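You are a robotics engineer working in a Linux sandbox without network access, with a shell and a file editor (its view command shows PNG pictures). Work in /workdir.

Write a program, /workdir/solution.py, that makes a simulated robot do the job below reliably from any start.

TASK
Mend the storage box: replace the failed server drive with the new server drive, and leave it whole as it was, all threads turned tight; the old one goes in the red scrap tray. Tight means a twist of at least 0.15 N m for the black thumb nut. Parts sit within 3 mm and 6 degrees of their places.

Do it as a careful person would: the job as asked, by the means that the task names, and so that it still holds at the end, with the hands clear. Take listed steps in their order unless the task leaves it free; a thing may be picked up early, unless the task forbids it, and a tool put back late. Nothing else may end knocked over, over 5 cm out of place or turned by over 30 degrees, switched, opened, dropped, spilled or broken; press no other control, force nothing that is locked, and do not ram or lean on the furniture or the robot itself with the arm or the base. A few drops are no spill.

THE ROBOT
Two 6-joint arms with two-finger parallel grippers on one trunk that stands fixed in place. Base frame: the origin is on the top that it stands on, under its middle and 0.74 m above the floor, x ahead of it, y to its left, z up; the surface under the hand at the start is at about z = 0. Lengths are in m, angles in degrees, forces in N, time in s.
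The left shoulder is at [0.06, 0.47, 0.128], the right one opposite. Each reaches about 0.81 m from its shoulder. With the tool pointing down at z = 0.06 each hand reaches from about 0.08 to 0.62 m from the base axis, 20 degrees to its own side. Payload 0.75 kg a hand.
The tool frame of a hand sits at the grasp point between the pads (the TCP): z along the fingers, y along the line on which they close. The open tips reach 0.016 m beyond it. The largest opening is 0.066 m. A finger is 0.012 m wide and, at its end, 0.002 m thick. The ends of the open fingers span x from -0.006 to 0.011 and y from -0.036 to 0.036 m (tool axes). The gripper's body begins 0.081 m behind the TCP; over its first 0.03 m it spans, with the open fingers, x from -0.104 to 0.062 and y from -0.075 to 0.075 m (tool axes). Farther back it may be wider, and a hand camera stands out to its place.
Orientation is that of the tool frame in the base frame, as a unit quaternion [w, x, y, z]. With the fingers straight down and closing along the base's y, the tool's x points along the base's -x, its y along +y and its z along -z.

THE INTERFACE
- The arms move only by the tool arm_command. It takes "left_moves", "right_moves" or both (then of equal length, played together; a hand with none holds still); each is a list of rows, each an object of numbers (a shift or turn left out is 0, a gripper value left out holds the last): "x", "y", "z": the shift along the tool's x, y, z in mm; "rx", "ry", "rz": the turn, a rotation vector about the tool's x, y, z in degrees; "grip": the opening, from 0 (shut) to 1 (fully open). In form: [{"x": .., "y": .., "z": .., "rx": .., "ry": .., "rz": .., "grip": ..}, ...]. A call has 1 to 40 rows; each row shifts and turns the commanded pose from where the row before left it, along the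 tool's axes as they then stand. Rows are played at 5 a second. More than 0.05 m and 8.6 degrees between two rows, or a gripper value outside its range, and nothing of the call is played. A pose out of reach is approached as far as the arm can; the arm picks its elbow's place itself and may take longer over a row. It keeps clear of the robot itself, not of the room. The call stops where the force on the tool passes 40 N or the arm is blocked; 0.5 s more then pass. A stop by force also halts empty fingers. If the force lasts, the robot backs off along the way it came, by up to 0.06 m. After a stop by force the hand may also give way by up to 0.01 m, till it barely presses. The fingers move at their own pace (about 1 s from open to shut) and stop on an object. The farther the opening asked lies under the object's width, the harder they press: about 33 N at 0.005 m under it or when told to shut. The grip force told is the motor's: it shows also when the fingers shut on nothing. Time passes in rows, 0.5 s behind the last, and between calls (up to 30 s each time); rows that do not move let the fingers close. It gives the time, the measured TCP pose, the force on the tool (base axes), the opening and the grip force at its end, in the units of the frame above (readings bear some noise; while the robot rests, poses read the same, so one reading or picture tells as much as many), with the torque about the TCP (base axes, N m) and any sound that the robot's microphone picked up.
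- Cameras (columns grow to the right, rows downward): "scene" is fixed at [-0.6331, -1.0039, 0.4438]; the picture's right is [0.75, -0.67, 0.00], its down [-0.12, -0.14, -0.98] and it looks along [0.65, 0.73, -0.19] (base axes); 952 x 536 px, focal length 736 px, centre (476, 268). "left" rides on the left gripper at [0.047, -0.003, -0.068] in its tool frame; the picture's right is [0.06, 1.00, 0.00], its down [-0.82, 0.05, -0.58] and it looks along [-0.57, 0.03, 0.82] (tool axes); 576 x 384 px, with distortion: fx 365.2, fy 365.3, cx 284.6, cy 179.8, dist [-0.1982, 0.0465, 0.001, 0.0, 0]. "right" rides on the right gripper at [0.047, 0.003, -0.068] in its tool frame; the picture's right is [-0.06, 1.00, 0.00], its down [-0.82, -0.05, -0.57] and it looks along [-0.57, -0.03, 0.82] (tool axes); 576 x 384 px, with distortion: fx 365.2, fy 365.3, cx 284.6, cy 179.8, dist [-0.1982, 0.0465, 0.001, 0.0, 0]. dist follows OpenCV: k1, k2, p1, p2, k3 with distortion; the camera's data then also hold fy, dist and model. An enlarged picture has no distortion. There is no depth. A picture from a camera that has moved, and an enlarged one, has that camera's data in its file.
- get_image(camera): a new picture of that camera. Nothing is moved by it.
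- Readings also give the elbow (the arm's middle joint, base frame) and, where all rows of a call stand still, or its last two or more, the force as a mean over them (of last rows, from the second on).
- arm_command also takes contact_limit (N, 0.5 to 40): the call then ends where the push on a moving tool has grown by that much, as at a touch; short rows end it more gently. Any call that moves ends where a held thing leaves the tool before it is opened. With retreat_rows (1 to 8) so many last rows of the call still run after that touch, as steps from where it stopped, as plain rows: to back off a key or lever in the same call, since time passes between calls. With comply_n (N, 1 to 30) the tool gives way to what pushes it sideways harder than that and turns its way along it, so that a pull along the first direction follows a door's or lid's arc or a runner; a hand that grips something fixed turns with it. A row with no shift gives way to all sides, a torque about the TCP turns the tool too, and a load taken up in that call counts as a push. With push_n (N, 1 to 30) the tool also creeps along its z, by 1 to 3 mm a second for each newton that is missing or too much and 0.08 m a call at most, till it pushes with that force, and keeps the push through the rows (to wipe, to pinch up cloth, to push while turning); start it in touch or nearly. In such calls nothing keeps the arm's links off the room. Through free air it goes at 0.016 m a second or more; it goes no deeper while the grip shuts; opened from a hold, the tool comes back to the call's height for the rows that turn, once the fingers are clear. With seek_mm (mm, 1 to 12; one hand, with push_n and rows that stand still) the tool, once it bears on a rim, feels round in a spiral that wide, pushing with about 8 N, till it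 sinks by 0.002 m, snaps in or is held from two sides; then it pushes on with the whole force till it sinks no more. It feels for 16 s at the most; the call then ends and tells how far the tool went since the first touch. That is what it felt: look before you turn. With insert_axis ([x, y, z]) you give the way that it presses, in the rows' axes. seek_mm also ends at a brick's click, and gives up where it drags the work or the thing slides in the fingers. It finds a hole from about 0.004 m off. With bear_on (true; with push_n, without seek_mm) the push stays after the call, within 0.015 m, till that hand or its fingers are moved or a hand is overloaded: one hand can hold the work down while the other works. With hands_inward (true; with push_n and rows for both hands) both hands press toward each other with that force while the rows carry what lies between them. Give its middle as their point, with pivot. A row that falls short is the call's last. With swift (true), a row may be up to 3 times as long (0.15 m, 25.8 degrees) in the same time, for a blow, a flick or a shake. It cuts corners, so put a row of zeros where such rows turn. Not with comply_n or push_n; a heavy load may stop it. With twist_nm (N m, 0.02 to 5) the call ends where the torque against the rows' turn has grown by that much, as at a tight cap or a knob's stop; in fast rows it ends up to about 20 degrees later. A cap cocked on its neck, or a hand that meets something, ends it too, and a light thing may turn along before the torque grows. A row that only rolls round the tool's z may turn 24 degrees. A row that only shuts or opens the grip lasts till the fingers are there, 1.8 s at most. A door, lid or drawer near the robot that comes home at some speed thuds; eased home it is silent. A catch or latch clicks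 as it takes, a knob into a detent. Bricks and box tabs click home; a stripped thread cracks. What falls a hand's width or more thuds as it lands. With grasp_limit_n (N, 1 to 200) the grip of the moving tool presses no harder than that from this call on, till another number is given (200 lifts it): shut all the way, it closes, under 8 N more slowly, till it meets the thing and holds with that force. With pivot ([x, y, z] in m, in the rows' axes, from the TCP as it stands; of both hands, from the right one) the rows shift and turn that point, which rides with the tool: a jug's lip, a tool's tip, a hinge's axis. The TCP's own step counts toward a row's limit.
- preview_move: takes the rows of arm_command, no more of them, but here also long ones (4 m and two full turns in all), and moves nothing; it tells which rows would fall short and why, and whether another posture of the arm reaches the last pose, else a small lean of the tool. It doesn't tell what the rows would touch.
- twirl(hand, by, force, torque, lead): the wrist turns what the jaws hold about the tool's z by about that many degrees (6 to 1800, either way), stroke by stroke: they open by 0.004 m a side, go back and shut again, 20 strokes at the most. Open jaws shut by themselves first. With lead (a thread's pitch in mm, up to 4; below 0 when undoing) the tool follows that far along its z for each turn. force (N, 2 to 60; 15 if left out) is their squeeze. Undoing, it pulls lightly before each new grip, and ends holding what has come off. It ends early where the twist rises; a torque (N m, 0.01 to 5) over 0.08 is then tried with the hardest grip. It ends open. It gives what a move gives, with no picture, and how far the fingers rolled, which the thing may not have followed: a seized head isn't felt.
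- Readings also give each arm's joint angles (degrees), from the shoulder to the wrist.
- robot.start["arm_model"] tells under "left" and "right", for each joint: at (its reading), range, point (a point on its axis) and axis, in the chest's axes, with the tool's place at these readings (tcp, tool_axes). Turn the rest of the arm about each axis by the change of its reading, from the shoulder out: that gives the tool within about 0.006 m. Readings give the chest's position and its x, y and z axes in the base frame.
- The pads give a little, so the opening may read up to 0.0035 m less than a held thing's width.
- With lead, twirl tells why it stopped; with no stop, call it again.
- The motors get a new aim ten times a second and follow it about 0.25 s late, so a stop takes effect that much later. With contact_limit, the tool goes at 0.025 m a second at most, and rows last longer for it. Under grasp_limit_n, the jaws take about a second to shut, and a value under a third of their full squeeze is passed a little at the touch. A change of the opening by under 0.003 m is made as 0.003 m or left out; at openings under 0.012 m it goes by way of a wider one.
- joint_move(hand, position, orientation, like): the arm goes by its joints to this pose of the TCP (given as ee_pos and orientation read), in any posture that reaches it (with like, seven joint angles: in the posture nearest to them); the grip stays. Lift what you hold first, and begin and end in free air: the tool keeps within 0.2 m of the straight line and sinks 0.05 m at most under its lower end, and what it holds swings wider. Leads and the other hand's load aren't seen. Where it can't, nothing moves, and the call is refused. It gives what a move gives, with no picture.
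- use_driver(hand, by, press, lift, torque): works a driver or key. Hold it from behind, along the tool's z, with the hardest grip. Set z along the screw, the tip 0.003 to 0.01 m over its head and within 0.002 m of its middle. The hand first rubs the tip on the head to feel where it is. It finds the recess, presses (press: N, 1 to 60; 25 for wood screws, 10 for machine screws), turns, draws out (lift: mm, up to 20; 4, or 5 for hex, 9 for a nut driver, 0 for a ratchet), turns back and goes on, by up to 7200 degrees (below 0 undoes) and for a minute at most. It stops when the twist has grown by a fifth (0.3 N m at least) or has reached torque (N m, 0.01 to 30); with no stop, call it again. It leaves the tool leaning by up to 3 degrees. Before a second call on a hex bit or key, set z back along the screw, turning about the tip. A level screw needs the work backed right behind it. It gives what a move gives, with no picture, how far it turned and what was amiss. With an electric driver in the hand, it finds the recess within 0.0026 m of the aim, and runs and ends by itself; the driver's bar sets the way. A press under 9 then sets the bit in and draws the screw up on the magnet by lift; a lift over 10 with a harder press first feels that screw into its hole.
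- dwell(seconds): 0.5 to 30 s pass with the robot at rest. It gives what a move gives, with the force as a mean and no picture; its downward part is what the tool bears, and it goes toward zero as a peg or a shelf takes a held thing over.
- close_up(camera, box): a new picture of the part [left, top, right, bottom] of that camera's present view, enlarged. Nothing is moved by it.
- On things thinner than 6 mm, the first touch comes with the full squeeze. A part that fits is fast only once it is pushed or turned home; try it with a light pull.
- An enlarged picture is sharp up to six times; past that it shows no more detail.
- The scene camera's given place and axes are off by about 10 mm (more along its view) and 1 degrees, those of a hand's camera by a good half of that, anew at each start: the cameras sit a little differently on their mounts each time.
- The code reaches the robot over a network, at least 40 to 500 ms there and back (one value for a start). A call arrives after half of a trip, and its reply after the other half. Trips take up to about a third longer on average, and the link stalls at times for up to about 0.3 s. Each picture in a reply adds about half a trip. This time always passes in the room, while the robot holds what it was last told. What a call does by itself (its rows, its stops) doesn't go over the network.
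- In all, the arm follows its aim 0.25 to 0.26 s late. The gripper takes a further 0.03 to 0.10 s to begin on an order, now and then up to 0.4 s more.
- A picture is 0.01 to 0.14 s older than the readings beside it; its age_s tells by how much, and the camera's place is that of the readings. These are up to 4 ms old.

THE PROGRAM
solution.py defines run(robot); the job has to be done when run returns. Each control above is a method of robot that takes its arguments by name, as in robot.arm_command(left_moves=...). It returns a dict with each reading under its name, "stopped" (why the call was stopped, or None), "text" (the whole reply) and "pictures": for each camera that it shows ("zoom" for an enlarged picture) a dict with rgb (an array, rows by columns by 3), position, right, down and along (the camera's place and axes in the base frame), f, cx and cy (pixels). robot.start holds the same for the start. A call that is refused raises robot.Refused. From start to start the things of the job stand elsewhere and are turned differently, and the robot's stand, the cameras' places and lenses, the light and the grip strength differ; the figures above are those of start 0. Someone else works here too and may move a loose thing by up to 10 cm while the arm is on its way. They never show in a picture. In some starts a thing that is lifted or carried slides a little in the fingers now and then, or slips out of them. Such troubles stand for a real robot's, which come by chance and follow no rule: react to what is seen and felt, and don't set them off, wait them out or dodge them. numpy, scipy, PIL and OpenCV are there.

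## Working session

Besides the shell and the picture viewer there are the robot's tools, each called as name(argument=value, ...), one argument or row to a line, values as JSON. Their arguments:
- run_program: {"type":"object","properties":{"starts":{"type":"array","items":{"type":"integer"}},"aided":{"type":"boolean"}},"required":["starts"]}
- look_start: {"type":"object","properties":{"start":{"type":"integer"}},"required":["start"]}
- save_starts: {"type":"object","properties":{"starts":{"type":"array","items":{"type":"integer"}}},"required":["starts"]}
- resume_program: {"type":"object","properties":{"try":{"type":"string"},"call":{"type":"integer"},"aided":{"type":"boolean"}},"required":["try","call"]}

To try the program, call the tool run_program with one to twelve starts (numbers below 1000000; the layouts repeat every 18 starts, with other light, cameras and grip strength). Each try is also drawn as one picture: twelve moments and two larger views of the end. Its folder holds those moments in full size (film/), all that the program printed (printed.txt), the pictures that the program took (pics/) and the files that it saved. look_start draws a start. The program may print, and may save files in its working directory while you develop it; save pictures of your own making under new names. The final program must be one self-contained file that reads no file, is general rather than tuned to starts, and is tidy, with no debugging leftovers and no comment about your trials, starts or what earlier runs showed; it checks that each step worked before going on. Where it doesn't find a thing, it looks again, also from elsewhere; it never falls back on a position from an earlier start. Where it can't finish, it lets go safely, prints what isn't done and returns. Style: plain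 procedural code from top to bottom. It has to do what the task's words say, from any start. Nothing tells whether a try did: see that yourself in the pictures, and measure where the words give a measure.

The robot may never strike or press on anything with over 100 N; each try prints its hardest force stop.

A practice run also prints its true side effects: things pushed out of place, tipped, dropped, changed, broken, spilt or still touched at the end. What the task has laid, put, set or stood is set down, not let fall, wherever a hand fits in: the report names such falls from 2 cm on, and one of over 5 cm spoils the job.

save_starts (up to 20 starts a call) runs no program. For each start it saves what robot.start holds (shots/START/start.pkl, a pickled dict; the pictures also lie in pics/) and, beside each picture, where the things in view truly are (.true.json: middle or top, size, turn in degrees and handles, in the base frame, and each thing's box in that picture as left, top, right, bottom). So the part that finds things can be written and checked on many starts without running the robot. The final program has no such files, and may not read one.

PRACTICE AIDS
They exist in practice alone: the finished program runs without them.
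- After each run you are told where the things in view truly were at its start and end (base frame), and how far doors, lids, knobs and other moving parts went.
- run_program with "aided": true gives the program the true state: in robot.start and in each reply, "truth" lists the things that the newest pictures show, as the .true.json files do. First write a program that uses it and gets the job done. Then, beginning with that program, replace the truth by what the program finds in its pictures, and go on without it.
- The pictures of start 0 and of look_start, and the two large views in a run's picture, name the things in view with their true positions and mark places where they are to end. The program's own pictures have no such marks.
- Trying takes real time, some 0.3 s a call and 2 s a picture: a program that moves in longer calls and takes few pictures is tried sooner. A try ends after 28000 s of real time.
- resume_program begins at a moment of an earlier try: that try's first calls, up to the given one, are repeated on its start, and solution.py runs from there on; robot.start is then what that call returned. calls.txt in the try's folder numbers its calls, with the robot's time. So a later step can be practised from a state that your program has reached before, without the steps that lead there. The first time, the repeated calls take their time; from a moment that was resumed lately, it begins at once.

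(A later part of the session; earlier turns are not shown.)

run_program(
  starts=[126,134,136],
  aided=true,
)

```text
start 126: the program crashed; ended at 997 s after 436 calls; force stops 5, the hardest at 53 N; side effects: wj nas hood is still touched; picture: runs/063_start126/film.png
truly, at the start (base frame, m): storage box chassis middle [0.154, 0.017, 0.079], turned -76.0 degrees; storage box hood middle [0.154, 0.017, 0.125], turned -76.0 degrees; new server drive middle [0.158, -0.245, 0.054], turned -90.0 degrees; black thumb nut middle [0.132, 0.105, 0.158], turned -76.0 degrees; black thumb nut middle [0.176, -0.07, 0.158], turned -76.0 degrees; red scrap tray middle [0.193, 0.245, 0.018], turned -90.0 degrees; leaflet middle [0.457, -0.28, 0.133], turned -93.0 degrees
truly, at the end (base frame, m): storage box chassis middle [0.154, 0.017, 0.079], turned -76.0 degrees; orange clamp bar middle [0.154, 0.018, 0.123], turned -76.0 degrees; fan bridge middle [0.154, 0.017, 0.139], turned -76.0 degrees; storage box hood middle [0.489, 0.342, 0.058], turned 90.0 degrees; server drive middle [0.141, 0.07, 0.066], turned -76.0 degrees; server drive middle [0.15, 0.035, 0.066], turned -76.0 degrees; new server drive middle [0.158, -0.245, 0.054], turned -90.0 degrees; server drive middle [0.167, -0.035, 0.066], turned -76.0 degrees; black thumb nut middle [0.172, -0.491, 0.011], turned 80.0 degrees; failed server drive middle [0.158, 0.0, 0.066], turned -76.0 degrees; red scrap tray middle [0.202, 0.258, 0.018], turned -85.0 degrees; leaflet middle [0.457, -0.28, 0.133], turned -93.0 degrees
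step 3 #242 Trouble: the right nut has slipped out of the fingers
[p63 no t116/90 e231] [p71 no t116/90 e231] [p79 no t108/90 e377] [p87 no t90/90 e385] [p119 no t98/90 e585] [p127 no t180/90 e354] [p135 no t146/90 e379] [p143 ok t90/0 e343] Trouble: the left arm was stopped: stopped in row 7 (left hand): the force on the tool passed its limit at 52 N (the readings are from after the stop); the commanded pose is now the measured one
Trouble: the left arm was stopped: stopped in row 7 (left hand): the force on the tool passed its limit at 49 N (the readings are from after the stop); the commanded pose is now the measured one
Trouble: the left arm was stopped: stopped in row 3 (left hand): the force on the tool passed its limit at 53 N (the readings are from after the stop); the commanded pose is now the measured one
Trouble: the left arm was stopped: stopped in row 3 (left hand): the force on the tool passed its limit at 40 N (the readings are from after the stop); the commanded pose is now the measured one
Trouble: the left arm was stopped: stopped in row 3 (left hand): the force on the tool passed its limit at 49 N (the readings are from after the stop); the commanded pose is now the measured one
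gave up undoing the right nut
bar 0: Traceback (most recent call last):
  File "<frozen runpy>", line 203, in _run_module_as_main
  File "<frozen runpy>", line 88, in _run_code
  File "solution.py", line 5, in run
    exp_rod(robot,[('bar',0),('bar',0),('bar',15),('bar',None),('bridge',15),('bridge',25)])
    ~~~~~~~^^^^^^^^^^^^^^^^^^^^^^^^^^^^^^^^^^^^^^^^^^^^^^^^^^^^^^^^^^^^^^^^^^^^^^^^^^^^^^^^^
  File "devaid.py", line 271, in exp_rod
  File "devaid.py", line 182, in toss
  File "devaid.py", line 81, in g
  File "/workdir/snaps/29184036/p8_skills.py", line 346, in fetch
    choice = choose_grasp(name, where(name), goals())
                                ~~~~~^^^^^^
  File "/workdir/snaps/29184036/p4_filter.py", line 53, in where
    part = S["parts"][name]
           ~~~~~~~~~~^^^^^^
KeyError: 'bar'

start 134: the program ran to its end; ended at 3825 s after 1382 calls; force stops 0; side effects: none; picture: runs/063_start134/film.png
truly, at the start (base frame, m): storage box chassis middle [0.248, -0.067, 0.079], turned -63.0 degrees; storage box hood middle [0.248, -0.067, 0.125], turned -63.0 degrees; new server drive middle [0.258, -0.245, 0.054], turned -90.0 degrees; black thumb nut middle [0.207, 0.013, 0.158], turned -63.0 degrees; black thumb nut middle [0.289, -0.147, 0.158], turned -63.0 degrees; scrap tray top [0.293, 0.245, 0.004], turned -90.0 degrees; red scrap tray middle [0.293, 0.245, 0.018], turned -90.0 degrees; leaflet middle [0.612, -0.269, 0.133], turned -81.0 degrees
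truly, at the end (base frame, m): storage box chassis middle [0.248, -0.067, 0.079], turned -63.0 degrees; orange clamp bar middle [0.249, -0.067, 0.123], turned -63.0 degrees; fan bridge middle [0.214, -0.1, 0.135], turned 148.0 degrees; storage box hood middle [0.353, -0.422, 0.056], turned 0.0 degrees; server drive middle [0.223, -0.019, 0.066], turned -63.0 degrees; server drive middle [0.24, -0.051, 0.066], turned -63.0 degrees; new server drive middle [0.258, -0.245, 0.054], turned -90.0 degrees; server drive middle [0.273, -0.115, 0.066], turned -63.0 degrees; black thumb nut middle [0.494, 0.277, 0.008], turned 83.0 degrees; failed server drive middle [0.256, -0.083, 0.066], turned -63.0 degrees; scrap tray top [0.29, 0.245, 0.004], turned -90.0 degrees; red scrap tray middle [0.29, 0.245, 0.018], turned -90.0 degrees
step 7 #333 Trouble: the bar is caught and can't be lifted
bar 0: [p101 ok t0/0 e3] done (0, 0.007)
bar 0: [p110 no t146/80 e260] [p114 no t179/80 e569] [p118 no t27/80 e564] [p146 ok t81/80 e3] [p155 ok t90/90 e4] [p164 ok t90/90 e4] [p173 ok t90/90 e3] [p182 ok t90/90 e3] [p191 ok t90/90 e4] TROUBLE #653 p199 the fallen bar can't be set upright; [p200 ok t90/90 e3] [p209 ok t90/90 e4] [p218 ok t90/90 e4] [p227 ok t89/90 e5] [p236 ok t179/150 e7] [p245 ok t0/0 e4] [p249 ok t0/0 e5] done (0, 0.007)
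bar 15: [p271 ok t0/0 e3] [p280 ok t0/0 e3] done (0, 0.007)
bridge 15: [p308 ok t4/6 e4] [p312 ok t4/6 e5] [p321 ok t0/0 e3] done (0, 0.009)
bridge 25: [p336 no t167/7 e61] [p340 no t136/7 e161] [p344 ok t3/7 e4] [p372 no t91/None eNone] [p376 no t91/None eNone] [p380 no t90/None eNone] [p384 no t90/None eNone] [p388 no t90/None eNone] [p392 no t90/None eNone] [p396 no t90/None eNone] [p400 no t90/None eNone] [p404 no t90/None eNone] [p408 no t90/None eNone] TROUBLE #1222 p411 the fallen bridge can't be found; [p412 no t180/7 e830] [p416 no t180/7 e830] [p420 no t90/7 e968] [p424 no t90/7 e968] [p452 no t90/7 e963] [p456 no t90/7 e963] [p460 no t90/7 e971] [p464 no t90/7 e971] [p468 no t180/7 e954] [p472 no t90/7 e948] [p476 no t90/7 e948] [p480 no t90/7 e1024] [p484 no t90/7 e1024] TROUBLE #1381 p487 the fallen bridge can't be found;

start 136: the program ran to its end; ended at 2057 s after 893 calls; force stops 0; side effects: none; picture: runs/063_start136/film.png
truly, at the start (base frame, m): storage box chassis middle [0.186, -0.027, 0.079], turned -88.0 degrees; storage box hood middle [0.186, -0.027, 0.125], turned -88.0 degrees; new server drive middle [0.108, -0.295, 0.054], turned -90.0 degrees; black thumb nut middle [0.182, 0.063, 0.158], turned -88.0 degrees; black thumb nut middle [0.19, -0.117, 0.158], turned -88.0 degrees; red scrap tray middle [0.143, 0.195, 0.018], turned -90.0 degrees; leaflet middle [0.316, -0.486, 0.133], turned -84.0 degrees
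truly, at the end (base frame, m): storage box chassis middle [0.186, -0.027, 0.079], turned -87.0 degrees; orange clamp bar middle [0.186, -0.026, 0.123], turned 92.0 degrees; fan bridge middle [0.346, 0.339, 0.009], turned -30.0 degrees; storage box hood middle [0.408, -0.141, 0.056], turned 0.0 degrees; server drive middle [0.183, 0.027, 0.066], turned -87.0 degrees; server drive middle [0.185, -0.009, 0.066], turned -87.0 degrees; new server drive middle [0.108, -0.295, 0.054], turned -90.0 degrees; server drive middle [0.188, -0.081, 0.066], turned -87.0 degrees; black thumb nut middle [0.402, 0.201, 0.008], turned 67.0 degrees; black thumb nut middle [0.346, -0.021, 0.008], turned -80.0 degrees; failed server drive middle [0.186, -0.045, 0.066], turned -87.0 degrees; scrap tray top [0.143, 0.195, 0.004], turned -90.0 degrees; leaflet middle [0.316, -0.486, 0.133], turned -84.0 degrees
bar 0: [p91 no t146/90 e454] [p95 no t90/90 e491] [p99 no t179/90 e492] [p103 no t30/90 e477] [p131 ok t91/90 e3] [p140 ok t90/90 e4] [p149 ok t90/90 e4] [p158 ok t0/0 e3] done (0, 0.007)
bar 0: toss failed the bar has slipped out of the fingers
bar 15: toss failed the fingers didn't close on the bar
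Trouble: the fingers didn't close on the bar
[p201 ok t92/90 e3] [p210 ok t0/0 e2] bridge 15: [p238 ok t4/6 e2] [p247 ok t0/0 e1] done (0, 0.009)
bridge 25: [p262 ok t5/6 e3] [p271 ok t0/0 e2] done (0, 0.009)
```

```bash
cd /workdir; grep -n "" runs/063_start126/trace.txt | tail -90 | cut -c1-220
```

```text
920:   pic 143 right nut no edges
921:   pic 145 l right nut 0.15 n8 e0.15 [ 1.8 -1.   1.6 -0.  -0.2 -0. ] REJECTED
922:   pic 147 right nut no edges
923:   pic 149 l right nut 0.03 n1 e0.07 [-0.3  0.8 -0.1  0.   0.   0.1] REJECTED
924:   pic 143 right nut no edges
925:   pic 145 l right nut 0.07 n4 e0.08 [ 0.8  1.3  0.6  0.  -0.1  0.1] REJECTED
926:   pic 147 right nut no edges
927:   pic 149 l right nut 0.02 n0 e0.07 [ 0.   0.1 -0.   0.   0.   0. ] REJECTED
928:   guess (181 -68 151 y-76 t0) 1.00 -> (181 -68 151 y-76 t0) 1.00 worth 7.365
929:   FOUND right nut [p143 ok t90/0 e343] [0.424, 0.179, 0.008]
930:  = choose_pinch right nut -> left (10 2 8 y-90 t90) 0.014  #405
931:  > pick left right nut (10 2 8 y-90 t90) #405
932:   > reach_for left right nut (10 2 8 y-90 t90) #405
933:     = line left (162 21 214 y104 t0) -> None [ 0.3 -1.8 -4.1] F[ 1.7 -6.9  1.9] w32.0 #407
934:    = travel left (162 21 214 y104 t0) -> None [ 0.3 -1.8 -4.1] F[ 1.7 -6.9  1.9] w32.0 #407
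935:    pic 150 right nut no edges
936:    = line left (162 21 196 y104 t0) -> None [-0.1 -2.1 -2.8] F[ 1.9 -7.   2.1] w32.0 #409
937:    = settle left . -> 0.844 [ 0.5 -0.8 -0.1 -0.  -0.1 -0.3] #410
938:    pic 151 right nut no edges
939:    = line left (162 21 174 y104 t0) -> None [-0.2 -0.5  0.9] F[ 0.5 -1.9  0.9] w32.0 #412
940:    = settle left . -> 0.9178 [-0.2 -0.5  0.9 -0.1  0.  -0. ] #412
941:    pic 152 right nut no edges
942:   = close_on left right nut -> None F[-0.4 -5.7  3.5] w15.6 #414
943:   = line left (160 20 215 y104 t0) -> None [ 0.2  2.7 -1.1] F[-1.7  5.4 -5.2] w15.6 #415
944:    pic 153 l right nut 0.16 n3 e0.21 [ 0.2 -2.  -0.   0.1  0.   0. ] REJECTED
945:    pic 153 l right nut 0.17 n4 e0.20 [-0.8 -4.  -0.2  0.   0.1  1. ] REJECTED
946:    pic 153 l chassis 0.01 n0 e0.04 [ 0.1 -0.   0.1  0.  -0.  -0. ] REJECTED
947:   = check_hold right nut . -> None off seat [-96.9  -4.3  51.9 -69.5 -68.7 -68.8] #416
948:  = free_spot left right nut -> (437 340 12 y-90 t90)  #416
949:  > set_down left right nut (437 340 12 y-90 t90) #416
950:    = line left (160 23 233 y104 t1) -> None [-0.   2.1 -1.1] F[-1.8  6.3 -6.4] w15.6 #417
951:    = line left (432 343 63 y-90 t0) -> None [ 4.8 -6.7  8.1] F[ 2.8 -5.8 13.7] w12.4 #419
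952:   = travel left (432 343 63 y-90 t0) -> None [ 4.8 -6.7  8.1] F[ 2.8 -5.8 13.7] w12.4 #419
953:    pic 154 l right nut 0.12 n3 e0.14 [-0.1 -0.7 -1.4  0.   0.   0. ] REJECTED
954:    pic 154 l right nut 0.17 n8 e0.22 [ -1.8 -17.9  -5.7   0.4   0.    4.4] REJECTED
955:   = check_hold right nut . -> None off seat [-324.3  351.9  -90.8   58.1  -77.9   57.1] #420
956:    [421 STOPPED] stopped in row 7 (left hand): the force on the tool passed its limit at 52 N (the readings are from after the stop); the commanded pose is now the measured one
957:    [421 arm_command] stops so far: 1, the hardest at 52 N | stopped in row 7 (left hand): the force on the tool passed its limit at 52 N (the readings are from after the stop); the commanded pose is now the measured
958: > free_hands #421
959:  = free_spot left right nut -> (437 340 12 y-90 t90)  #421
960:  > set_down left right nut (437 340 12 y-90 t90) #421
961:     [422 arm_command] stops so far: 1, the hardest at 52 N
962:    = line left (432 343 63 y-90 t0) -> None [ 4.6 -2.7  4.7] F[ 3.4 -2.7  5.1] w12.4 #422
963:   = travel left (432 343 63 y-90 t0) -> None [ 4.6 -2.7  4.7] F[ 3.4 -2.7  5.1] w12.4 #422
964:    pic 155 l right nut 0.03 n0 e0.13 [-0.1  0.2 -0.5  0.  -0.  -0. ] REJECTED
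965:    pic 155 l right nut 0.16 n8 e0.23 [ -2.7 -18.5  -5.4   0.2   0.    4.6] REJECTED
966:   = check_hold right nut . -> None off seat [-328.5  352.7  -94.3   58.9  -76.6   57.8] #423
967:    [424 STOPPED] stopped in row 7 (left hand): the force on the tool passed its limit at 49 N (the readings are from after the stop); the commanded pose is now the measured one
968:    [424 arm_command] stops so far: 2, the hardest at 52 N | stopped in row 7 (left hand): the force on the tool passed its limit at 49 N (the readings are from after the stop); the commanded pose is now the measured
969: > free_hands #424
970:  = free_spot left right nut -> (437 340 12 y-90 t90)  #424
971:  > set_down left right nut (437 340 12 y-90 t90) #424
972:     [425 arm_command] stops so far: 2, the hardest at 52 N
973:    = line left (432 343 63 y-90 t0) -> None [ 3.1 -1.1  2.3] F[ 3.3 -0.4  0.7] w12.4 #425
974:   = travel left (432 343 63 y-90 t0) -> None [ 3.1 -1.1  2.3] F[ 3.3 -0.4  0.7] w12.4 #425
975:    pic 156 l right nut 0.18 n11 e0.31 [  3.  -15.   -6.9  -0.1   0.1   1. ] REJECTED
976:    pic 156 l right nut 0.07 n2 e0.13 [-0.6 -0.9 -0.7  0.   0.   0.2] REJECTED
977:   = check_hold right nut . -> None off seat [-330.4  351.6  -96.7   58.5  -76.1   57.7] #426
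978:    [427 arm_command] stops so far: 2, the hardest at 52 N
979:   = line left (432 343 31 y-90 t0) -> None [12.7 -4.1 25.2] F[-1.9 -2.3 25.6] w12.0 #427
980:    [428 STOPPED] stopped in row 3 (left hand): the force on the tool passed its limit at 53 N (the readings are from after the stop); the commanded pose is now the measured one
981:    [428 arm_command] stops so far: 3, the hardest at 53 N | stopped in row 3 (left hand): the force on the tool passed its limit at 53 N (the readings are from after the stop); the commanded pose is now the measured
982: > free_hands #428
983:  = free_spot left right nut -> (437 340 12 y-90 t90)  #428
984:  > set_down left right nut (437 340 12 y-90 t90) #428
985:     [429 arm_command] stops so far: 3, the hardest at 53 N
986:    = line left (432 343 63 y-90 t0) -> None [ 2.3 -2.1  1.2] F[ 3.6 -1.2  1.4] w12.0 #429
987:   = travel left (432 343 63 y-90 t0) -> None [ 2.3 -2.1  1.2] F[ 3.6 -1.2  1.4] w12.0 #429
988:    pic 157 l right nut 0.19 n12 e0.31 [  2.5 -14.9  -6.7   0.    0.1   1.3] REJECTED
989:    pic 157 l right nut 0.20 n11 e0.18 [ -3.2 -20.2  -4.9  -0.4   0.1   5.3] REJECTED
990:   = check_hold right nut . -> None off seat [-329.6  350.5  -97.8   58.9  -75.9   59.1] #430
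991:    [431 arm_command] stops so far: 3, the hardest at 53 N
992:   = line left (432 343 31 y-90 t0) -> None [12.5 -1.3 24.9] F[-8.2  1.6 25.7] w12.0 #431
993:    [432 STOPPED] stopped in row 3 (left hand): the force on the tool passed its limit at 40 N (the readings are from after the stop); the commanded pose is now the measured one
994:    [432 arm_command] stops so far: 4, the hardest at 53 N | stopped in row 3 (left hand): the force on the tool passed its limit at 40 N (the readings are from after the stop); the commanded pose is now the measured
995: > free_hands #432
996:  = free_spot left right nut -> (437 340 12 y-90 t90)  #432
997:  > set_down left right nut (437 340 12 y-90 t90) #432
998:     [433 arm_command] stops so far: 4, the hardest at 53 N
999:    = line left (432 343 63 y-90 t0) -> None [ 1.6 -0.1  0.9] F[ 1.7 -0.4  1.6] w12.0 #433
1000:   = travel left (432 343 63 y-90 t0) -> None [ 1.6 -0.1  0.9] F[ 1.7 -0.4  1.6] w12.0 #433
1001:    pic 158 l right nut 0.10 n4 e0.12 [ 1.4 -5.7 -7.3  0.3 -0.1  0.5] REJECTED
1002:    pic 158 l right nut 0.09 n3 e0.14 [-0.6 -0.9 -0.6  0.   0.   0.2] REJECTED
1003:   = check_hold right nut . -> None off seat [-331.7  350.4  -98.1   58.8  -76.    58.6] #434
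1004:    [435 arm_command] stops so far: 4, the hardest at 53 N
1005:   = line left (432 343 31 y-90 t0) -> None [12.  -3.3 25. ] F[-8.9  0.7 25.1] w12.0 #435
1006:    [436 STOPPED] stopped in row 3 (left hand): the force on the tool passed its limit at 49 N (the readings are from after the stop); the commanded pose is now the measured one
1007:    [436 arm_command] stops so far: 5, the hardest at 53 N | stopped in row 3 (left hand): the force on the tool passed its limit at 49 N (the readings are from after the stop); the commanded pose is now the measure
1008: ==== TOSS bar 0
1009: > fetch bar . #436
```

View /workdir/runs/063_start126/film.png

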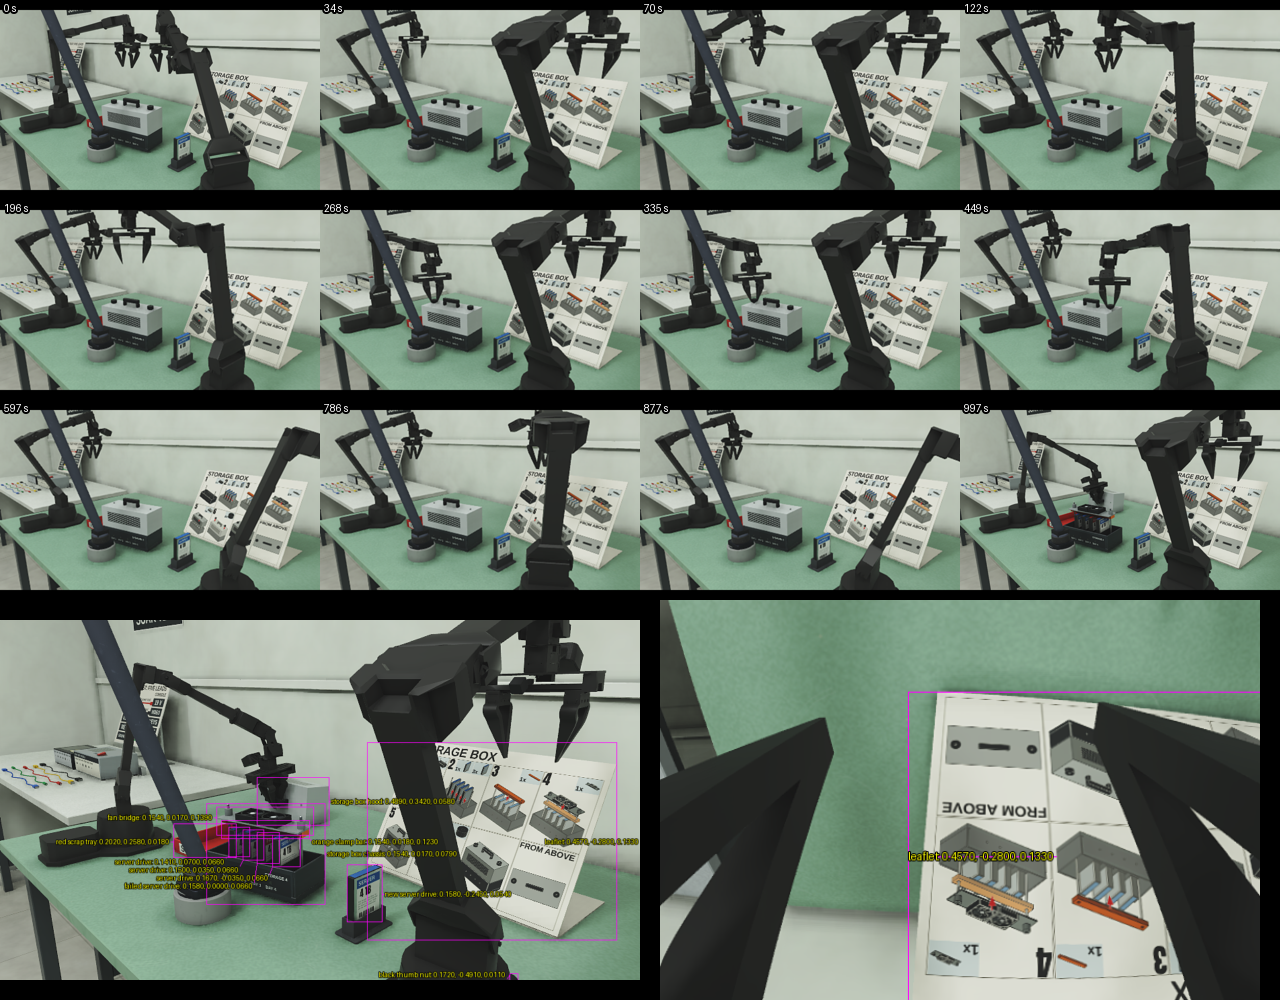

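```bash
cd /workdir; grep -n -E "slipped|TROUBLE|FOUND|guess|likely|> (set_down|lay_aside|pick)|free_spot|travel right" runs/063_start126/trace.txt | cut -c1-200 | sed -n '1,200p' | awk 'NR<=200' | grep -v "worth [0-9]\.[0-9]*$" | tail -75
```

```text
466:   guess (192 -875 12 y160 t90) 0.00 -> (192 -875 12 y160 t90) 0.00 worth 20.430
485:   FOUND right nut [p79 no t108/90 e377] [0.172, -0.491, 0.011]
486:   = travel right (122 -807 200 y140 t5) -> None [-1.5 -1.5 -1.3] F[ 0.6 -1.6  0.7] w66.0 #287
487:   = travel right (313 -775 156 y40 t25) -> None [-2.3 -0.2 -1.3] F[-1.3  0.4 -1.1] w66.0 #290
488:   = travel right (281 -908 200 y-20 t5) -> None [3.2 0.3 0.1] F[-0.1 -0.6 -0.3] w66.0 #293
489:   = travel right (72 -968 156 y-140 t25) -> None [-0.6 -0.4 -0.1] F[ 1.3 11.9 -2.4] w66.0 #297
490:   likely [(23, np.float64(1.0), True), (23, np.float64(-1.0), False), (23, np.float64(1.0), False), (22, np.float64(0.0), False), (21, np.float64(-0.8), False), (21, np.float64(0.0), False)]
499:   guess (200 -869 -2 y-113 t1) 1.00 -> (200 -869 -2 y-113 t1) 1.00 worth 20.973
508:   guess (200 -869 13 y-113 t1) -1.00 -> (200 -869 13 y-113 t1) -1.00 worth 17.874
517:   guess (200 -869 15 y-114 t0) -1.00 -> (200 -869 15 y-114 t0) -1.00 worth 17.702
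526:   guess (202 -870 0 y67 t0) 1.00 -> (202 -870 0 y67 t0) 1.00 worth 17.331
535:   guess (211 -881 12 y159 t90) 0.00 -> (211 -881 12 y159 t90) 0.00 worth 38.631
544:   guess (216 -867 12 y-21 t90) 0.00 -> (216 -867 12 y-21 t90) 0.00 worth 31.888
553:   guess (215 -871 19 y-23 t34) -0.83 -> (215 -871 19 y-23 t34) -0.83 worth 17.413
562:   guess (212 -879 19 y157 t34) -0.83 -> (212 -879 19 y157 t34) -0.83 worth 17.448
571:   guess (213 -880 12 y173 t90) 0.00 -> (213 -880 12 y173 t90) 0.00 worth 30.360
580:   guess (215 -865 12 y-7 t90) 0.00 -> (215 -865 12 y-7 t90) 0.00 worth 24.719
589:   guess (192 -861 14 y-1 t72) -0.31 -> (192 -861 14 y-1 t72) -0.31 worth 15.663
598:   guess (193 -875 9 y-1 t72) 0.31 -> (193 -875 9 y-1 t72) 0.31 worth 11.846
599:   FOUND right nut [p87 no t90/90 e385] [0.172, -0.491, 0.011]
600:   = travel right (260 -460 320 y-177 t0) -> None [ 1.2  2.5 -6.4] F[0.6 0.2 0.3] w66.0 #300
616:   likely [(47, np.float64(0.5), True), (43, np.float64(-0.8), False), (40, np.float64(-1.0), False), (39, np.float64(1.0), False), (39, np.float64(0.0), False), (39, np.float64(0.0), False)]
617:   likely [(55, np.float64(0.1), True), (53, np.float64(-0.8), False), (47, np.float64(0.0), False), (47, np.float64(0.0), False), (41, np.float64(-1.0), False), (41, np.float64(1.0), False)]
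624:   likely [(0, np.float64(1.0), False), (0, np.float64(0.0), False), (0, np.float64(-0.8), False), (0, np.float64(-1.0), False), (0, np.float64(0.0), False), (0, np.float64(-1.0), True)]
643:   FOUND right nut [p119 no t98/90 e585] [0.172, -0.491, 0.011]
644:   likely [(50, np.float64(-1.0), False), (50, np.float64(1.0), False), (49, np.float64(-0.8), False), (49, np.float64(0.0), False), (49, np.float64(0.0), False), (48, np.float64(-0.2), True)]
646:   = travel right (156 -869 192 y-20 t5) -> None [ 1.7  3.2 -0.4] F[-1.5  5.4 -2.6] w66.0 #366
647:   = travel right (55 -738 192 y100 t5) -> None [ 1.6 -2.7 -2.1] F[ 1.3 -2.1 -0.1] w66.0 #369
648:   = travel right (17 -913 192 y-120 t5) -> None [1.5 0.6 0.2] F[ 1.   6.4 -2.4] w66.0 #372
649:   = travel right (232 -702 193 y40 t25) -> None [0.1 1.1 1.4] F[ 1.4 -1.   0.2] w66.0 #376
650:   likely [(31, np.float64(-0.5), True), (31, np.float64(0.0), False), (30, np.float64(-0.8), False), (30, np.float64(-1.0), False), (30, np.float64(1.0), False), (30, np.float64(0.0), False)]
659:   guess (99 -830 17 y-25 t57) -0.54 -> (99 -830 17 y-25 t57) -0.54 worth 13.910
668:   guess (100 -842 8 y-25 t57) 0.54 -> (100 -842 8 y-25 t57) 0.54 worth 14.473
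686:   guess (97 -834 12 y11 t90) 0.00 -> (97 -834 12 y11 t90) 0.00 worth 11.757
695:   guess (102 -836 19 y-5 t34) -0.83 -> (102 -836 19 y-5 t34) -0.83 worth 15.022
704:   guess (101 -844 19 y175 t34) -0.83 -> (101 -844 19 y175 t34) -0.83 worth 20.991
713:   guess (104 -839 15 y84 t0) -1.00 -> (104 -839 15 y84 t0) -1.00 worth 25.747
741:   FOUND right nut [p127 no t180/90 e354] [0.172, -0.491, 0.011]
742:   = travel right (124 -745 193 y80 t5) -> None [ 1.9 -0.1 -0.6] F[ 0.5 -1.5  0.8] w66.0 #379
743:   = travel right (174 -903 193 y-40 t5) -> None [-3.7  1.2 -2.1] F[-1.7  6.3 -3.3] w66.0 #382
744:   = travel right (28 -897 193 y-140 t5) -> None [-0.5  0.  -0.2] F[ 0.3  2.  -1.6] w66.0 #386
745:   = travel right (302 -773 195 y20 t25) -> None [-0.6  1.5  0.5] F[ 1.6 -1.9  0.1] w66.0 #390
746:   likely [(25, np.float64(-0.2), True), (23, np.float64(0.0), False), (22, np.float64(0.0), False), (22, np.float64(-0.8), False), (22, np.float64(1.0), False), (22, np.float64(-1.0), False)]
764:   guess (55 -837 17 y159 t78) 0.21 -> (55 -837 17 y159 t78) 0.21 worth 10.368
773:   guess (63 -846 12 y-24 t90) 0.00 -> (63 -846 12 y-24 t90) 0.00 worth 21.217
782:   guess (57 -859 12 y156 t90) 0.00 -> (57 -859 12 y156 t90) 0.00 worth 12.245
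791:   guess (61 -858 19 y180 t34) -0.83 -> (61 -858 19 y180 t34) -0.83 worth 13.145
800:   guess (61 -850 19 y-0 t34) -0.83 -> (61 -850 19 y-0 t34) -0.83 worth 24.672
809:   guess (60 -854 0 y-29 t0) 1.00 -> (60 -854 0 y-29 t0) 1.00 worth 17.872
818:   guess (61 -854 15 y79 t0) -1.00 -> (61 -854 15 y79 t0) -1.00 worth 16.871
837:   FOUND right nut [p135 no t146/90 e379] [0.172, -0.491, 0.011]
838:   likely [(29, np.float64(-0.8), False), (29, np.float64(-0.8), True), (24, np.float64(1.0), False), (24, np.float64(0.0), False), (24, np.float64(0.0), False), (24, np.float64(-1.0), False)]
839:   = travel right (260 -460 320 y-177 t0) -> None [-1.4  2.9 -1.2] F[ 1.9 -0.2  2.5] w66.0 #393
840:   likely [(27, np.float64(-0.8), True), (25, np.float64(-0.8), False), (22, np.float64(0.0), False), (20, np.float64(0.0), False), (16, np.float64(1.0), False), (15, np.float64(-1.0), False)]
849:   likely [(10, np.float64(0.0), False), (9, np.float64(0.2), True), (9, np.float64(0.0), False), (7, np.float64(-0.8), False), (7, np.float64(-1.0), False), (7, np.float64(1.0), False)]
858:   guess (163 15 154 y106 t90) 0.00 -> (155 14 154 y104 t90) 0.00 worth 43.874
867:   guess (177 20 154 y-74 t90) 0.00 -> (170 18 154 y-76 t90) 0.00 worth 25.437
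876:   guess (175 23 154 y-163 t78) 0.21 -> (168 24 154 y-152 t83) 0.12 worth 20.689
885:   guess (161 23 158 y-163 t78) -0.21 -> (153 19 157 y-90 t90) -0.01 worth 34.145
892:   guess (176 26 154 y-69 t90) 0.00 -> (170 24 154 y40 t90) 0.00 worth 24.674
901:   guess (162 21 154 y111 t90) 0.00 -> (154 22 164 y16 t90) -0.00 worth 55.941
910:   guess (159 34 203 y-105 t34) -0.83 -> (159 34 203 y-105 t34) -0.83 worth 10.759
919:   guess (157 26 191 y-105 t34) 0.83 -> (157 26 191 y-105 t34) 0.83 worth 12.306
929:   FOUND right nut [p143 ok t90/0 e343] [0.424, 0.179, 0.008]
931:  > pick left right nut (10 2 8 y-90 t90) #405
948:  = free_spot left right nut -> (437 340 12 y-90 t90)  #416
949:  > set_down left right nut (437 340 12 y-90 t90) #416
959:  = free_spot left right nut -> (437 340 12 y-90 t90)  #421
960:  > set_down left right nut (437 340 12 y-90 t90) #421
970:  = free_spot left right nut -> (437 340 12 y-90 t90)  #424
971:  > set_down left right nut (437 340 12 y-90 t90) #424
983:  = free_spot left right nut -> (437 340 12 y-90 t90)  #428
984:  > set_down left right nut (437 340 12 y-90 t90) #428
996:  = free_spot left right nut -> (437 340 12 y-90 t90)  #432
997:  > set_down left right nut (437 340 12 y-90 t90) #432
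```

```bash
cd /workdir/dev; cat p5_move.py; cat p4_filter.py
```

```text
# ---------------------------------------------------------------- moving the arms
# A joint only follows once its aim leads it by its dead band. For each arm the program keeps the joint
# readings q, the lead that the aim has at present, and the bands, which it learns on the way.

def read_pose(reply, hand):
    w, x, y, z = reply[hand + "_orientation"]
    return frame(reply[hand + "_ee_pos"], Rotation.from_quat([x, y, z, w]).as_matrix())


def note_joints(hand, q):
    """Each joint that has moved takes up its slack anew."""
    travel = np.abs(q - S[hand].get("q", q))
    moved = S["block"][hand + " slack"][travel > 0.12]
    S["P"][moved], S["P"][:, moved], S["x"][moved] = 0, 0, 0
    loosen(hand + " slack", SLACK * (travel > 0.12))
    loosen(hand + " offset", 0.06 * SLACK * np.sqrt(travel.max()))
    S[hand]["q"] = q


def take_reply(reply):
    """Note the readings of a reply; the rounded joint angles are refined with the tool's pose."""
    S["reply"] = reply
    for hand in SIDE:
        q = np.delete(np.array(reply[hand + "_joint angles"], float), 2)
        J = joint_jacobian(hand, q)
        note_joints(hand, q + np.linalg.solve(J.T @ J + 2 * np.eye(6), J.T @ gap(read_pose(reply, hand), forward(hand, q))))
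        S[hand]["width"] = reply[hand + "_gripper_width"]
    return reply


def begin(robot):
    S.clear()
    S.update(robot=robot, x=np.zeros(0), P=np.zeros((0, 0)), block={}, parts={}, heard="", seat=dict(SEAT), running={}, barred=[])
    S["fallen"] = {}  # the parts that have fallen, each with its width where it is pinched
    S["heights"] = np.full(level(0, CELL).shape[:2], HIGHEST, np.float32)
    for hand in SIDE:
        pic = robot.start["pictures"][hand]
        axes = Rotation.from_matrix(np.array([pic["right"], pic["down"], pic["along"]]).T).as_matrix()
        S[hand] = {"mount": inv(read_pose(robot.start, hand)) @ frame(pic["position"], axes), "lead": np.zeros(6),
                   "band": np.array([0.33, 0.5, 0.42, 0.18, 0.1, 0.36]), "doubt": np.array([np.diag([0.16, 0.01])] * 6)}
        add_block(hand + " offset", [1, 0.6, 0.8, 2.2, 2.2, 3])
        add_block(hand + " slack", SLACK)
        add_block(hand + " sag", [0, 0.2, 0.4, 0, 0.2, 0], [0, 0.1, 0.4, 0, 0.1, 0])
        add_block(hand + " camera", [2, 2, 5.5, 0.6, 0.6, 0.6])
    take_reply(robot.start)


def readings_for(hand, T):
    """The joint readings at which the tool truly stands at T."""
    q = inverse(hand, T)
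    return q - joint_error(hand, q)


def margin(hand, T):
    """By how many degrees a pose keeps off the nearest limit of a joint."""
    q = readings_for(hand, T)
    return min((q - JOINT_LOW).min(), (JOINT_HIGH - q).min())


def leaning_on(hand, force):
    """The lead of the joints that makes the tool push with a force."""
    return joint_jacobian(hand, S[hand]["q"])[:3].T @ force * (0.18 / np.pi) / STIFFNESS


def rows_through(hand, aims):
    """The rows that lead through these joint angles; a step that is too long for one row takes two."""
    poses = [forward(hand, aims[0])]
    for T in [forward(hand, q) for q in aims[1:]]:
        too_long = (np.linalg.norm(gap(T, poses[-1]).reshape(2, 3), axis=1) > [48, 8.4]).any()
        poses += [between(poses[-1], T, 0.5)] * int(too_long) + [T]
    return [dict(zip(("x", "y", "z", "rx", "ry", "rz"), offset(A, B).tolist())) for A, B in zip(poses, poses[1:])]


def width_of(name):
    return S["fallen"].get(name, GRIP[name]["width"])


def opening_for(name):
    return min(GRIP[name]["opening"] - GRIP[name]["width"] + width_of(name), FULL_OPENING)


def holding(hand, name):
    return S[hand]["width"] > 0.0005 and abs(S[hand]["width"] - width_of(name)) < (0.007 if name in S["fallen"] else 0.004)


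def command(hand, rows, free=True, **options):
    """Send rows to an arm; tells whether they were stopped, which is a trouble if the way was meant to be free."""
    stopped = take_reply(S["robot"].arm_command(**{hand + "_moves": rows}, **options))["stopped"]
    S["heard"] += S["reply"]["text"].partition("heard:")[2].partition("\n")[0]
    for arm in (S["left"], S["right"]) if stopped else ():
        arm["lead"] = np.zeros(6)
        arm["doubt"][:, 0, 0] += 0.1
    for name in riders(hand):
        if not holding(hand, name):
            T = where(name)
            put(name, flat(*T[:2, 3], heading(T), under(terrain(0, [name]), T[None, :3, 3])[0]), FIXED)
            S["fallen"][name] = GRIP[name]["width"]
            raise Trouble("the %s has slipped out of the fingers" % name)
    if stopped and free:
        raise Trouble("the %s arm was stopped: %s" % (hand, stopped))
    return bool(stopped)


def play(hand, path, opening=None, free=True, **options):
    """Run through a list of joint readings, leading each joint by its band; tells why it stopped, if it did."""
    arm = S[hand]
    aims, goal, way = [arm["q"] + arm["lead"]], arm["q"], np.zeros(6)
    for q in path:
        moves = np.abs(q - goal) > 0.03
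        way, goal = np.where(moves, np.sign(q - goal), way), np.where(moves, q, goal)
        aims.append(goal + arm["band"] * way)
    aims += [aims[-1], goal]
    rows = rows_through(hand, aims)
    if opening is not None:
        rows[0]["grip"] = opening / FULL_OPENING
    distance = np.abs(goal - arm["q"]).max()
    if command(hand, rows, free, **options):
        return S["reply"]["stopped"]
    arm["lead"] = goal - arm["q"]
    for j in range(6) if free else ():
        doubt = arm["doubt"][j]
        doubt += np.diag([0.001 + (0.015 * distance)**2, 0.00002 + (0.001 * distance)**2])
        if way[j]:
            sense = np.array([1, way[j]])
            gain = doubt @ sense / (sense @ doubt @ sense + 0.14**2)
            doubt -= np.outer(gain, sense @ doubt)
            bias, wider = gain * (goal[j] - arm["q"][j])
            arm["lead"][j] -= bias
            arm["band"][j] = np.clip(arm["band"][j] + wider, 0.03, 1.2)
    return None


def bear(hand, q, force):
    """Go over, bit by bit, to pushing upward with a force from the joint readings q."""
    aims = np.linspace(S[hand]["q"] + S[hand]["lead"], q + leaning_on(hand, [0, 0, force]), 4)
    return play(hand, aims[1:], free=False)


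def line(hand, T, step=20.0, **options):
    """Move the tool along a straight line, step millimetres a row."""
    A = where(hand)
    way = gap(T, A)
    n = int(np.clip(np.ceil(max(np.linalg.norm(way[:3]) / step, np.linalg.norm(way[3:]) / 6)), 1, 34))
    shares = np.arange(1, n + 1) / n
    if n > 1:
        shares = np.r_[0.3 / n, shares[:-1], 1 - 0.3 / n, 1]
    return play(hand, [readings_for(hand, between(A, T, s)) for s in shares], **options)


def swing(hand, poses, opening=None):
    """Move through free air by the joints, from pose to pose."""
    knots = [S[hand]["q"]] + [readings_for(hand, T) for T in poses]
    fine = np.vstack([np.linspace(a, b, 20) for a, b in zip(knots, knots[1:])])
    steps = [np.linalg.norm(gap(forward(hand, a), forward(hand, b)).reshape(2, 3), axis=1) for a, b in zip(fine, fine[1:])]
    rows = np.r_[0, np.cumsum((np.array(steps) / [28, 6.5]).max(1))]
    n = int(rows[-1]) + 2
    path = np.array([np.interp(np.r_[0.3, np.arange(1, n), n - 0.3, n] / n * rows[-1], rows, joint) for joint in fine.T]).T
    for part in np.array_split(path, len(path) // 35 + 1):
        play(hand, part, opening)


def settle(hand, goal, limits, point=ORIGIN, tries=8):
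    """Bring a point of the tool within limits (base axes) of where the tool pose goal() has it."""
    arm = S[hand]
    for attempt in range(tries + 1):
        now = where(hand) @ frame(point)
        miss = gap(goal() @ frame(point), now) / limits
        if np.abs(miss).max() < 1 or attempt == tries:
            return np.abs(miss).max()
        J = joint_jacobian(hand, arm["q"])
        J[:3] += np.cross(np.radians(J[3:].T), (now[:3, 3] - where(hand)[:3, 3]) * 1000).T
        J /= np.asarray(limits, float)[:, None]
        best = (np.inf, None)
        for used in itertools.product((0, 1), repeat=6):
            A = J * used
            step = np.linalg.solve(A.T @ A + 0.05 * np.eye(6), A.T @ miss)
            cost = np.sum((miss - A @ step)**2) + np.sum((0.1 * A)**2)
            if any(used) and cost < best[0]:
                best = (cost, step)
        play(hand, [arm["q"] + best[1] / max(1, np.abs(best[1]).max() / 2.5)])


def set_grip(hand, opening):
    command(hand, [{"grip": min(opening / FULL_OPENING, 1)}])


def roll(hand, turn, pause=0):
    """Turn the tool about its own axis, clockwise seen from above; gives the twist that it then bears."""
    n = int(np.ceil(abs(turn) / 22))
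    command(hand, [{"rz": turn / n}] * n + [{"rz": 0}] * pause)
    return -read_pose(S["reply"], hand)[:3, 2] @ S["reply"][hand + "_torque"]

# ---------------------------------------------------------------- the filter
# Its blocks: for each arm the joints' offsets, their slack, their sag and the camera's mounting;
# for each part a nudge of its pose, which is given relative to its owner (a part, a hand or the table).

def add_block(name, spread, mean=0.0):
    """Start a block of the filter afresh."""
    if name not in S["block"]:
        S["block"][name] = np.arange(len(S["x"]), len(S["x"]) + 6)
        S["x"], S["P"] = np.pad(S["x"], (0, 6)), np.pad(S["P"], (0, 6))
    k = S["block"][name]
    S["P"][k], S["P"][:, k], S["x"][k] = 0, 0, mean
    loosen(name, spread)


def loosen(name, spread):
    k = S["block"][name]
    S["P"][k, k] += np.square(spread)


def give(name, spread, centre=ORIGIN):
    """Allow for a part having moved by about the spread, in its owner's axes."""
    k, T = S["block"][name], S["parts"][name]["pose"]
    ways = np.array([offset(T, nudge(e, centre) @ T) for e in np.diag(spread) * 0.01]) * 100
    S["P"][np.ix_(k, k)] += ways.T @ ways


def value(name):
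    return S["x"][S["block"][name]]


def put(name, pose, spread, owner=None):
    """Enter a part at a pose relative to its owner."""
    add_block(name, spread)
    S["parts"][name] = {"pose": pose, "owner": owner}


def joint_error(hand, q):
    lever = np.sin(np.radians([0, q[1] + ELBOW_BEND, q[1] + q[2], 0, q[1] + q[2] + q[4], 0]))
    return value(hand + " offset") + value(hand + " slack") + value(hand + " sag") * lever


def where(name):
    """The believed pose of a part, of a hand, or of a hand's camera, in the base frame."""
    if name is None:
        return np.eye(4)
    if name in SIDE:
        q = S[name]["q"]
        return forward(name, q + joint_error(name, q))
    if name.endswith(" camera"):
        hand = name.split()[0]
        return where(hand) @ S[hand]["mount"] @ nudge(value(name))
    part = S["parts"][name]
    return where(part["owner"]) @ part["pose"] @ nudge(value(name))


def blocks_of(name):
    if name is None:
        return set()
    if name in SIDE:
        return {name + " offset", name + " slack", name + " sag"}
    return {name} | blocks_of(name.split()[0] if name.endswith(" camera") else S["parts"][name]["owner"])


def relative(base, name, centre=ORIGIN):
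    """The pose of name in base's axes, and its derivative by the filter's state."""
    T = inv(where(base)) @ where(name)
    J = np.zeros((6, len(S["x"])))
    for block in blocks_of(base) ^ blocks_of(name):
        for k in S["block"][block]:
            S["x"][k] += 1e-3
            J[:, k] = offset(T, inv(where(base)) @ where(name), centre) * 1e3
            S["x"][k] -= 1e-3
    return T, J


def absorb(base, name, centre, pose, info, pull=np.zeros(6)):
    """Take in a measurement of name in base's axes: a pose, its information and the fit's remaining pull."""
    before, P = S["x"].copy(), S["P"]
    for _ in range(3):
        T, J = relative(base, name, centre)
        gain = P @ J.T @ np.linalg.inv(np.eye(6) + info @ J @ P @ J.T)
        S["x"] = before + gain @ (pull + info @ (offset(T, pose, centre) + J @ (S["x"] - before)))
    P = P - gain @ info @ J @ P
    S["P"] = (P + P.T) / 2


def hand_to(name, owner, spread):
    """Give a part another owner, where it stands."""
    T, J = relative(owner, name)
    k = S["block"][name]
    change = np.eye(len(S["x"]))
    change[k] = J
    S["P"], S["x"][k] = change @ S["P"] @ change.T, 0
    S["parts"][name] = {"pose": T, "owner": owner}
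    loosen(name, spread)


def mask_picture(pic):
    """Mark what the fingers hide and what glare has wiped out."""
    hand = pic["hand"]
    glare = cv2.erode((pic["rgb"].min(2) > 248).astype(np.uint8), np.ones((5, 5)))
    pic["hidden"] = glare | finger_mask(pic, inv(where(hand + " camera")) @ where(hand), S[hand]["width"])


def picture(hand, box=None):
    if box is None:
        pic = dict(S["robot"].get_image(camera=hand)["pictures"][hand])
    else:
        pic = dict(S["robot"].close_up(camera=hand, box=[int(b) for b in box])["pictures"]["zoom"])
    pic.update(hand=hand, q=S[hand]["q"], eye=inv(where(hand + " camera")))
    mask_picture(pic)
    return pic


def measure(pic, name, edges_at, centre, least, each_way=0.0):
    """Match a model and, if enough of its edges show, also along each of its two axes, let the filter learn from it."""
    camera = pic["hand"] + " camera"
    T, J = relative(camera, name, centre)
    found = match(pic, edges_at, T, centre, 1.5 * J @ S["P"] @ J.T + np.diag(FIT_FLOOR**2 * 4))
    if found is None or found["score"] < least or found["each way"] < each_way:
        return None
    depth = np.r_[DEPTH_FLOOR * 1000 * (centre - inv(T)[:3, 3]), 0, 0, 0]
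    soften = np.linalg.inv(np.eye(6) + found["info"] @ (np.diag(FIT_FLOOR**2) + np.outer(depth, depth)))
    absorb(camera, name, centre, found["pose"], soften @ found["info"], soften @ found["pull"])
    return found


def see_fingers(pic):
    hand = pic["hand"]
    found = measure(pic, hand, lambda T: finger_edges(pic, T, S[hand]["width"]), ORIGIN, 0.6)
    mask_picture(pic)
    return found


def riders(name):
    """The parts that sit in their places on a part, or that a hand holds."""
    return [n for n, part in S["parts"].items() if part["owner"] == name]


def assembly(name):
    return MODEL[name] + [solid for n in riders(name) for solid in shifted(MODEL[n], inv(where(name)) @ where(n))]


def surroundings(hand, eye, name):
    """All that may hide a part from a hand's camera, or lie behind it."""
    others = [(MODEL[n], eye @ where(n)) for n, part in S["parts"].items() if name not in (n, part["owner"])]
    return others + [(gripper(S[OTHER[hand]]["width"]), eye @ where(OTHER[hand]))]


def see(pic, name, least=0.65):
    """Match a part, with all that sits in place on it, to a picture."""
    eye = inv(where(pic["hand"] + " camera"))
    solids, others = assembly(name), surroundings(pic["hand"], eye, name)
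    points = visible_edges(pic, solids, eye @ where(name), others)[0]
    if len(points) < 12:
        return None
    loose = S["parts"][name]["owner"] is None and name != "chassis"
    return measure(pic, name, lambda T: visible_edges(pic, solids, T, others), points.mean(0), least, 0.35 * loose)
```

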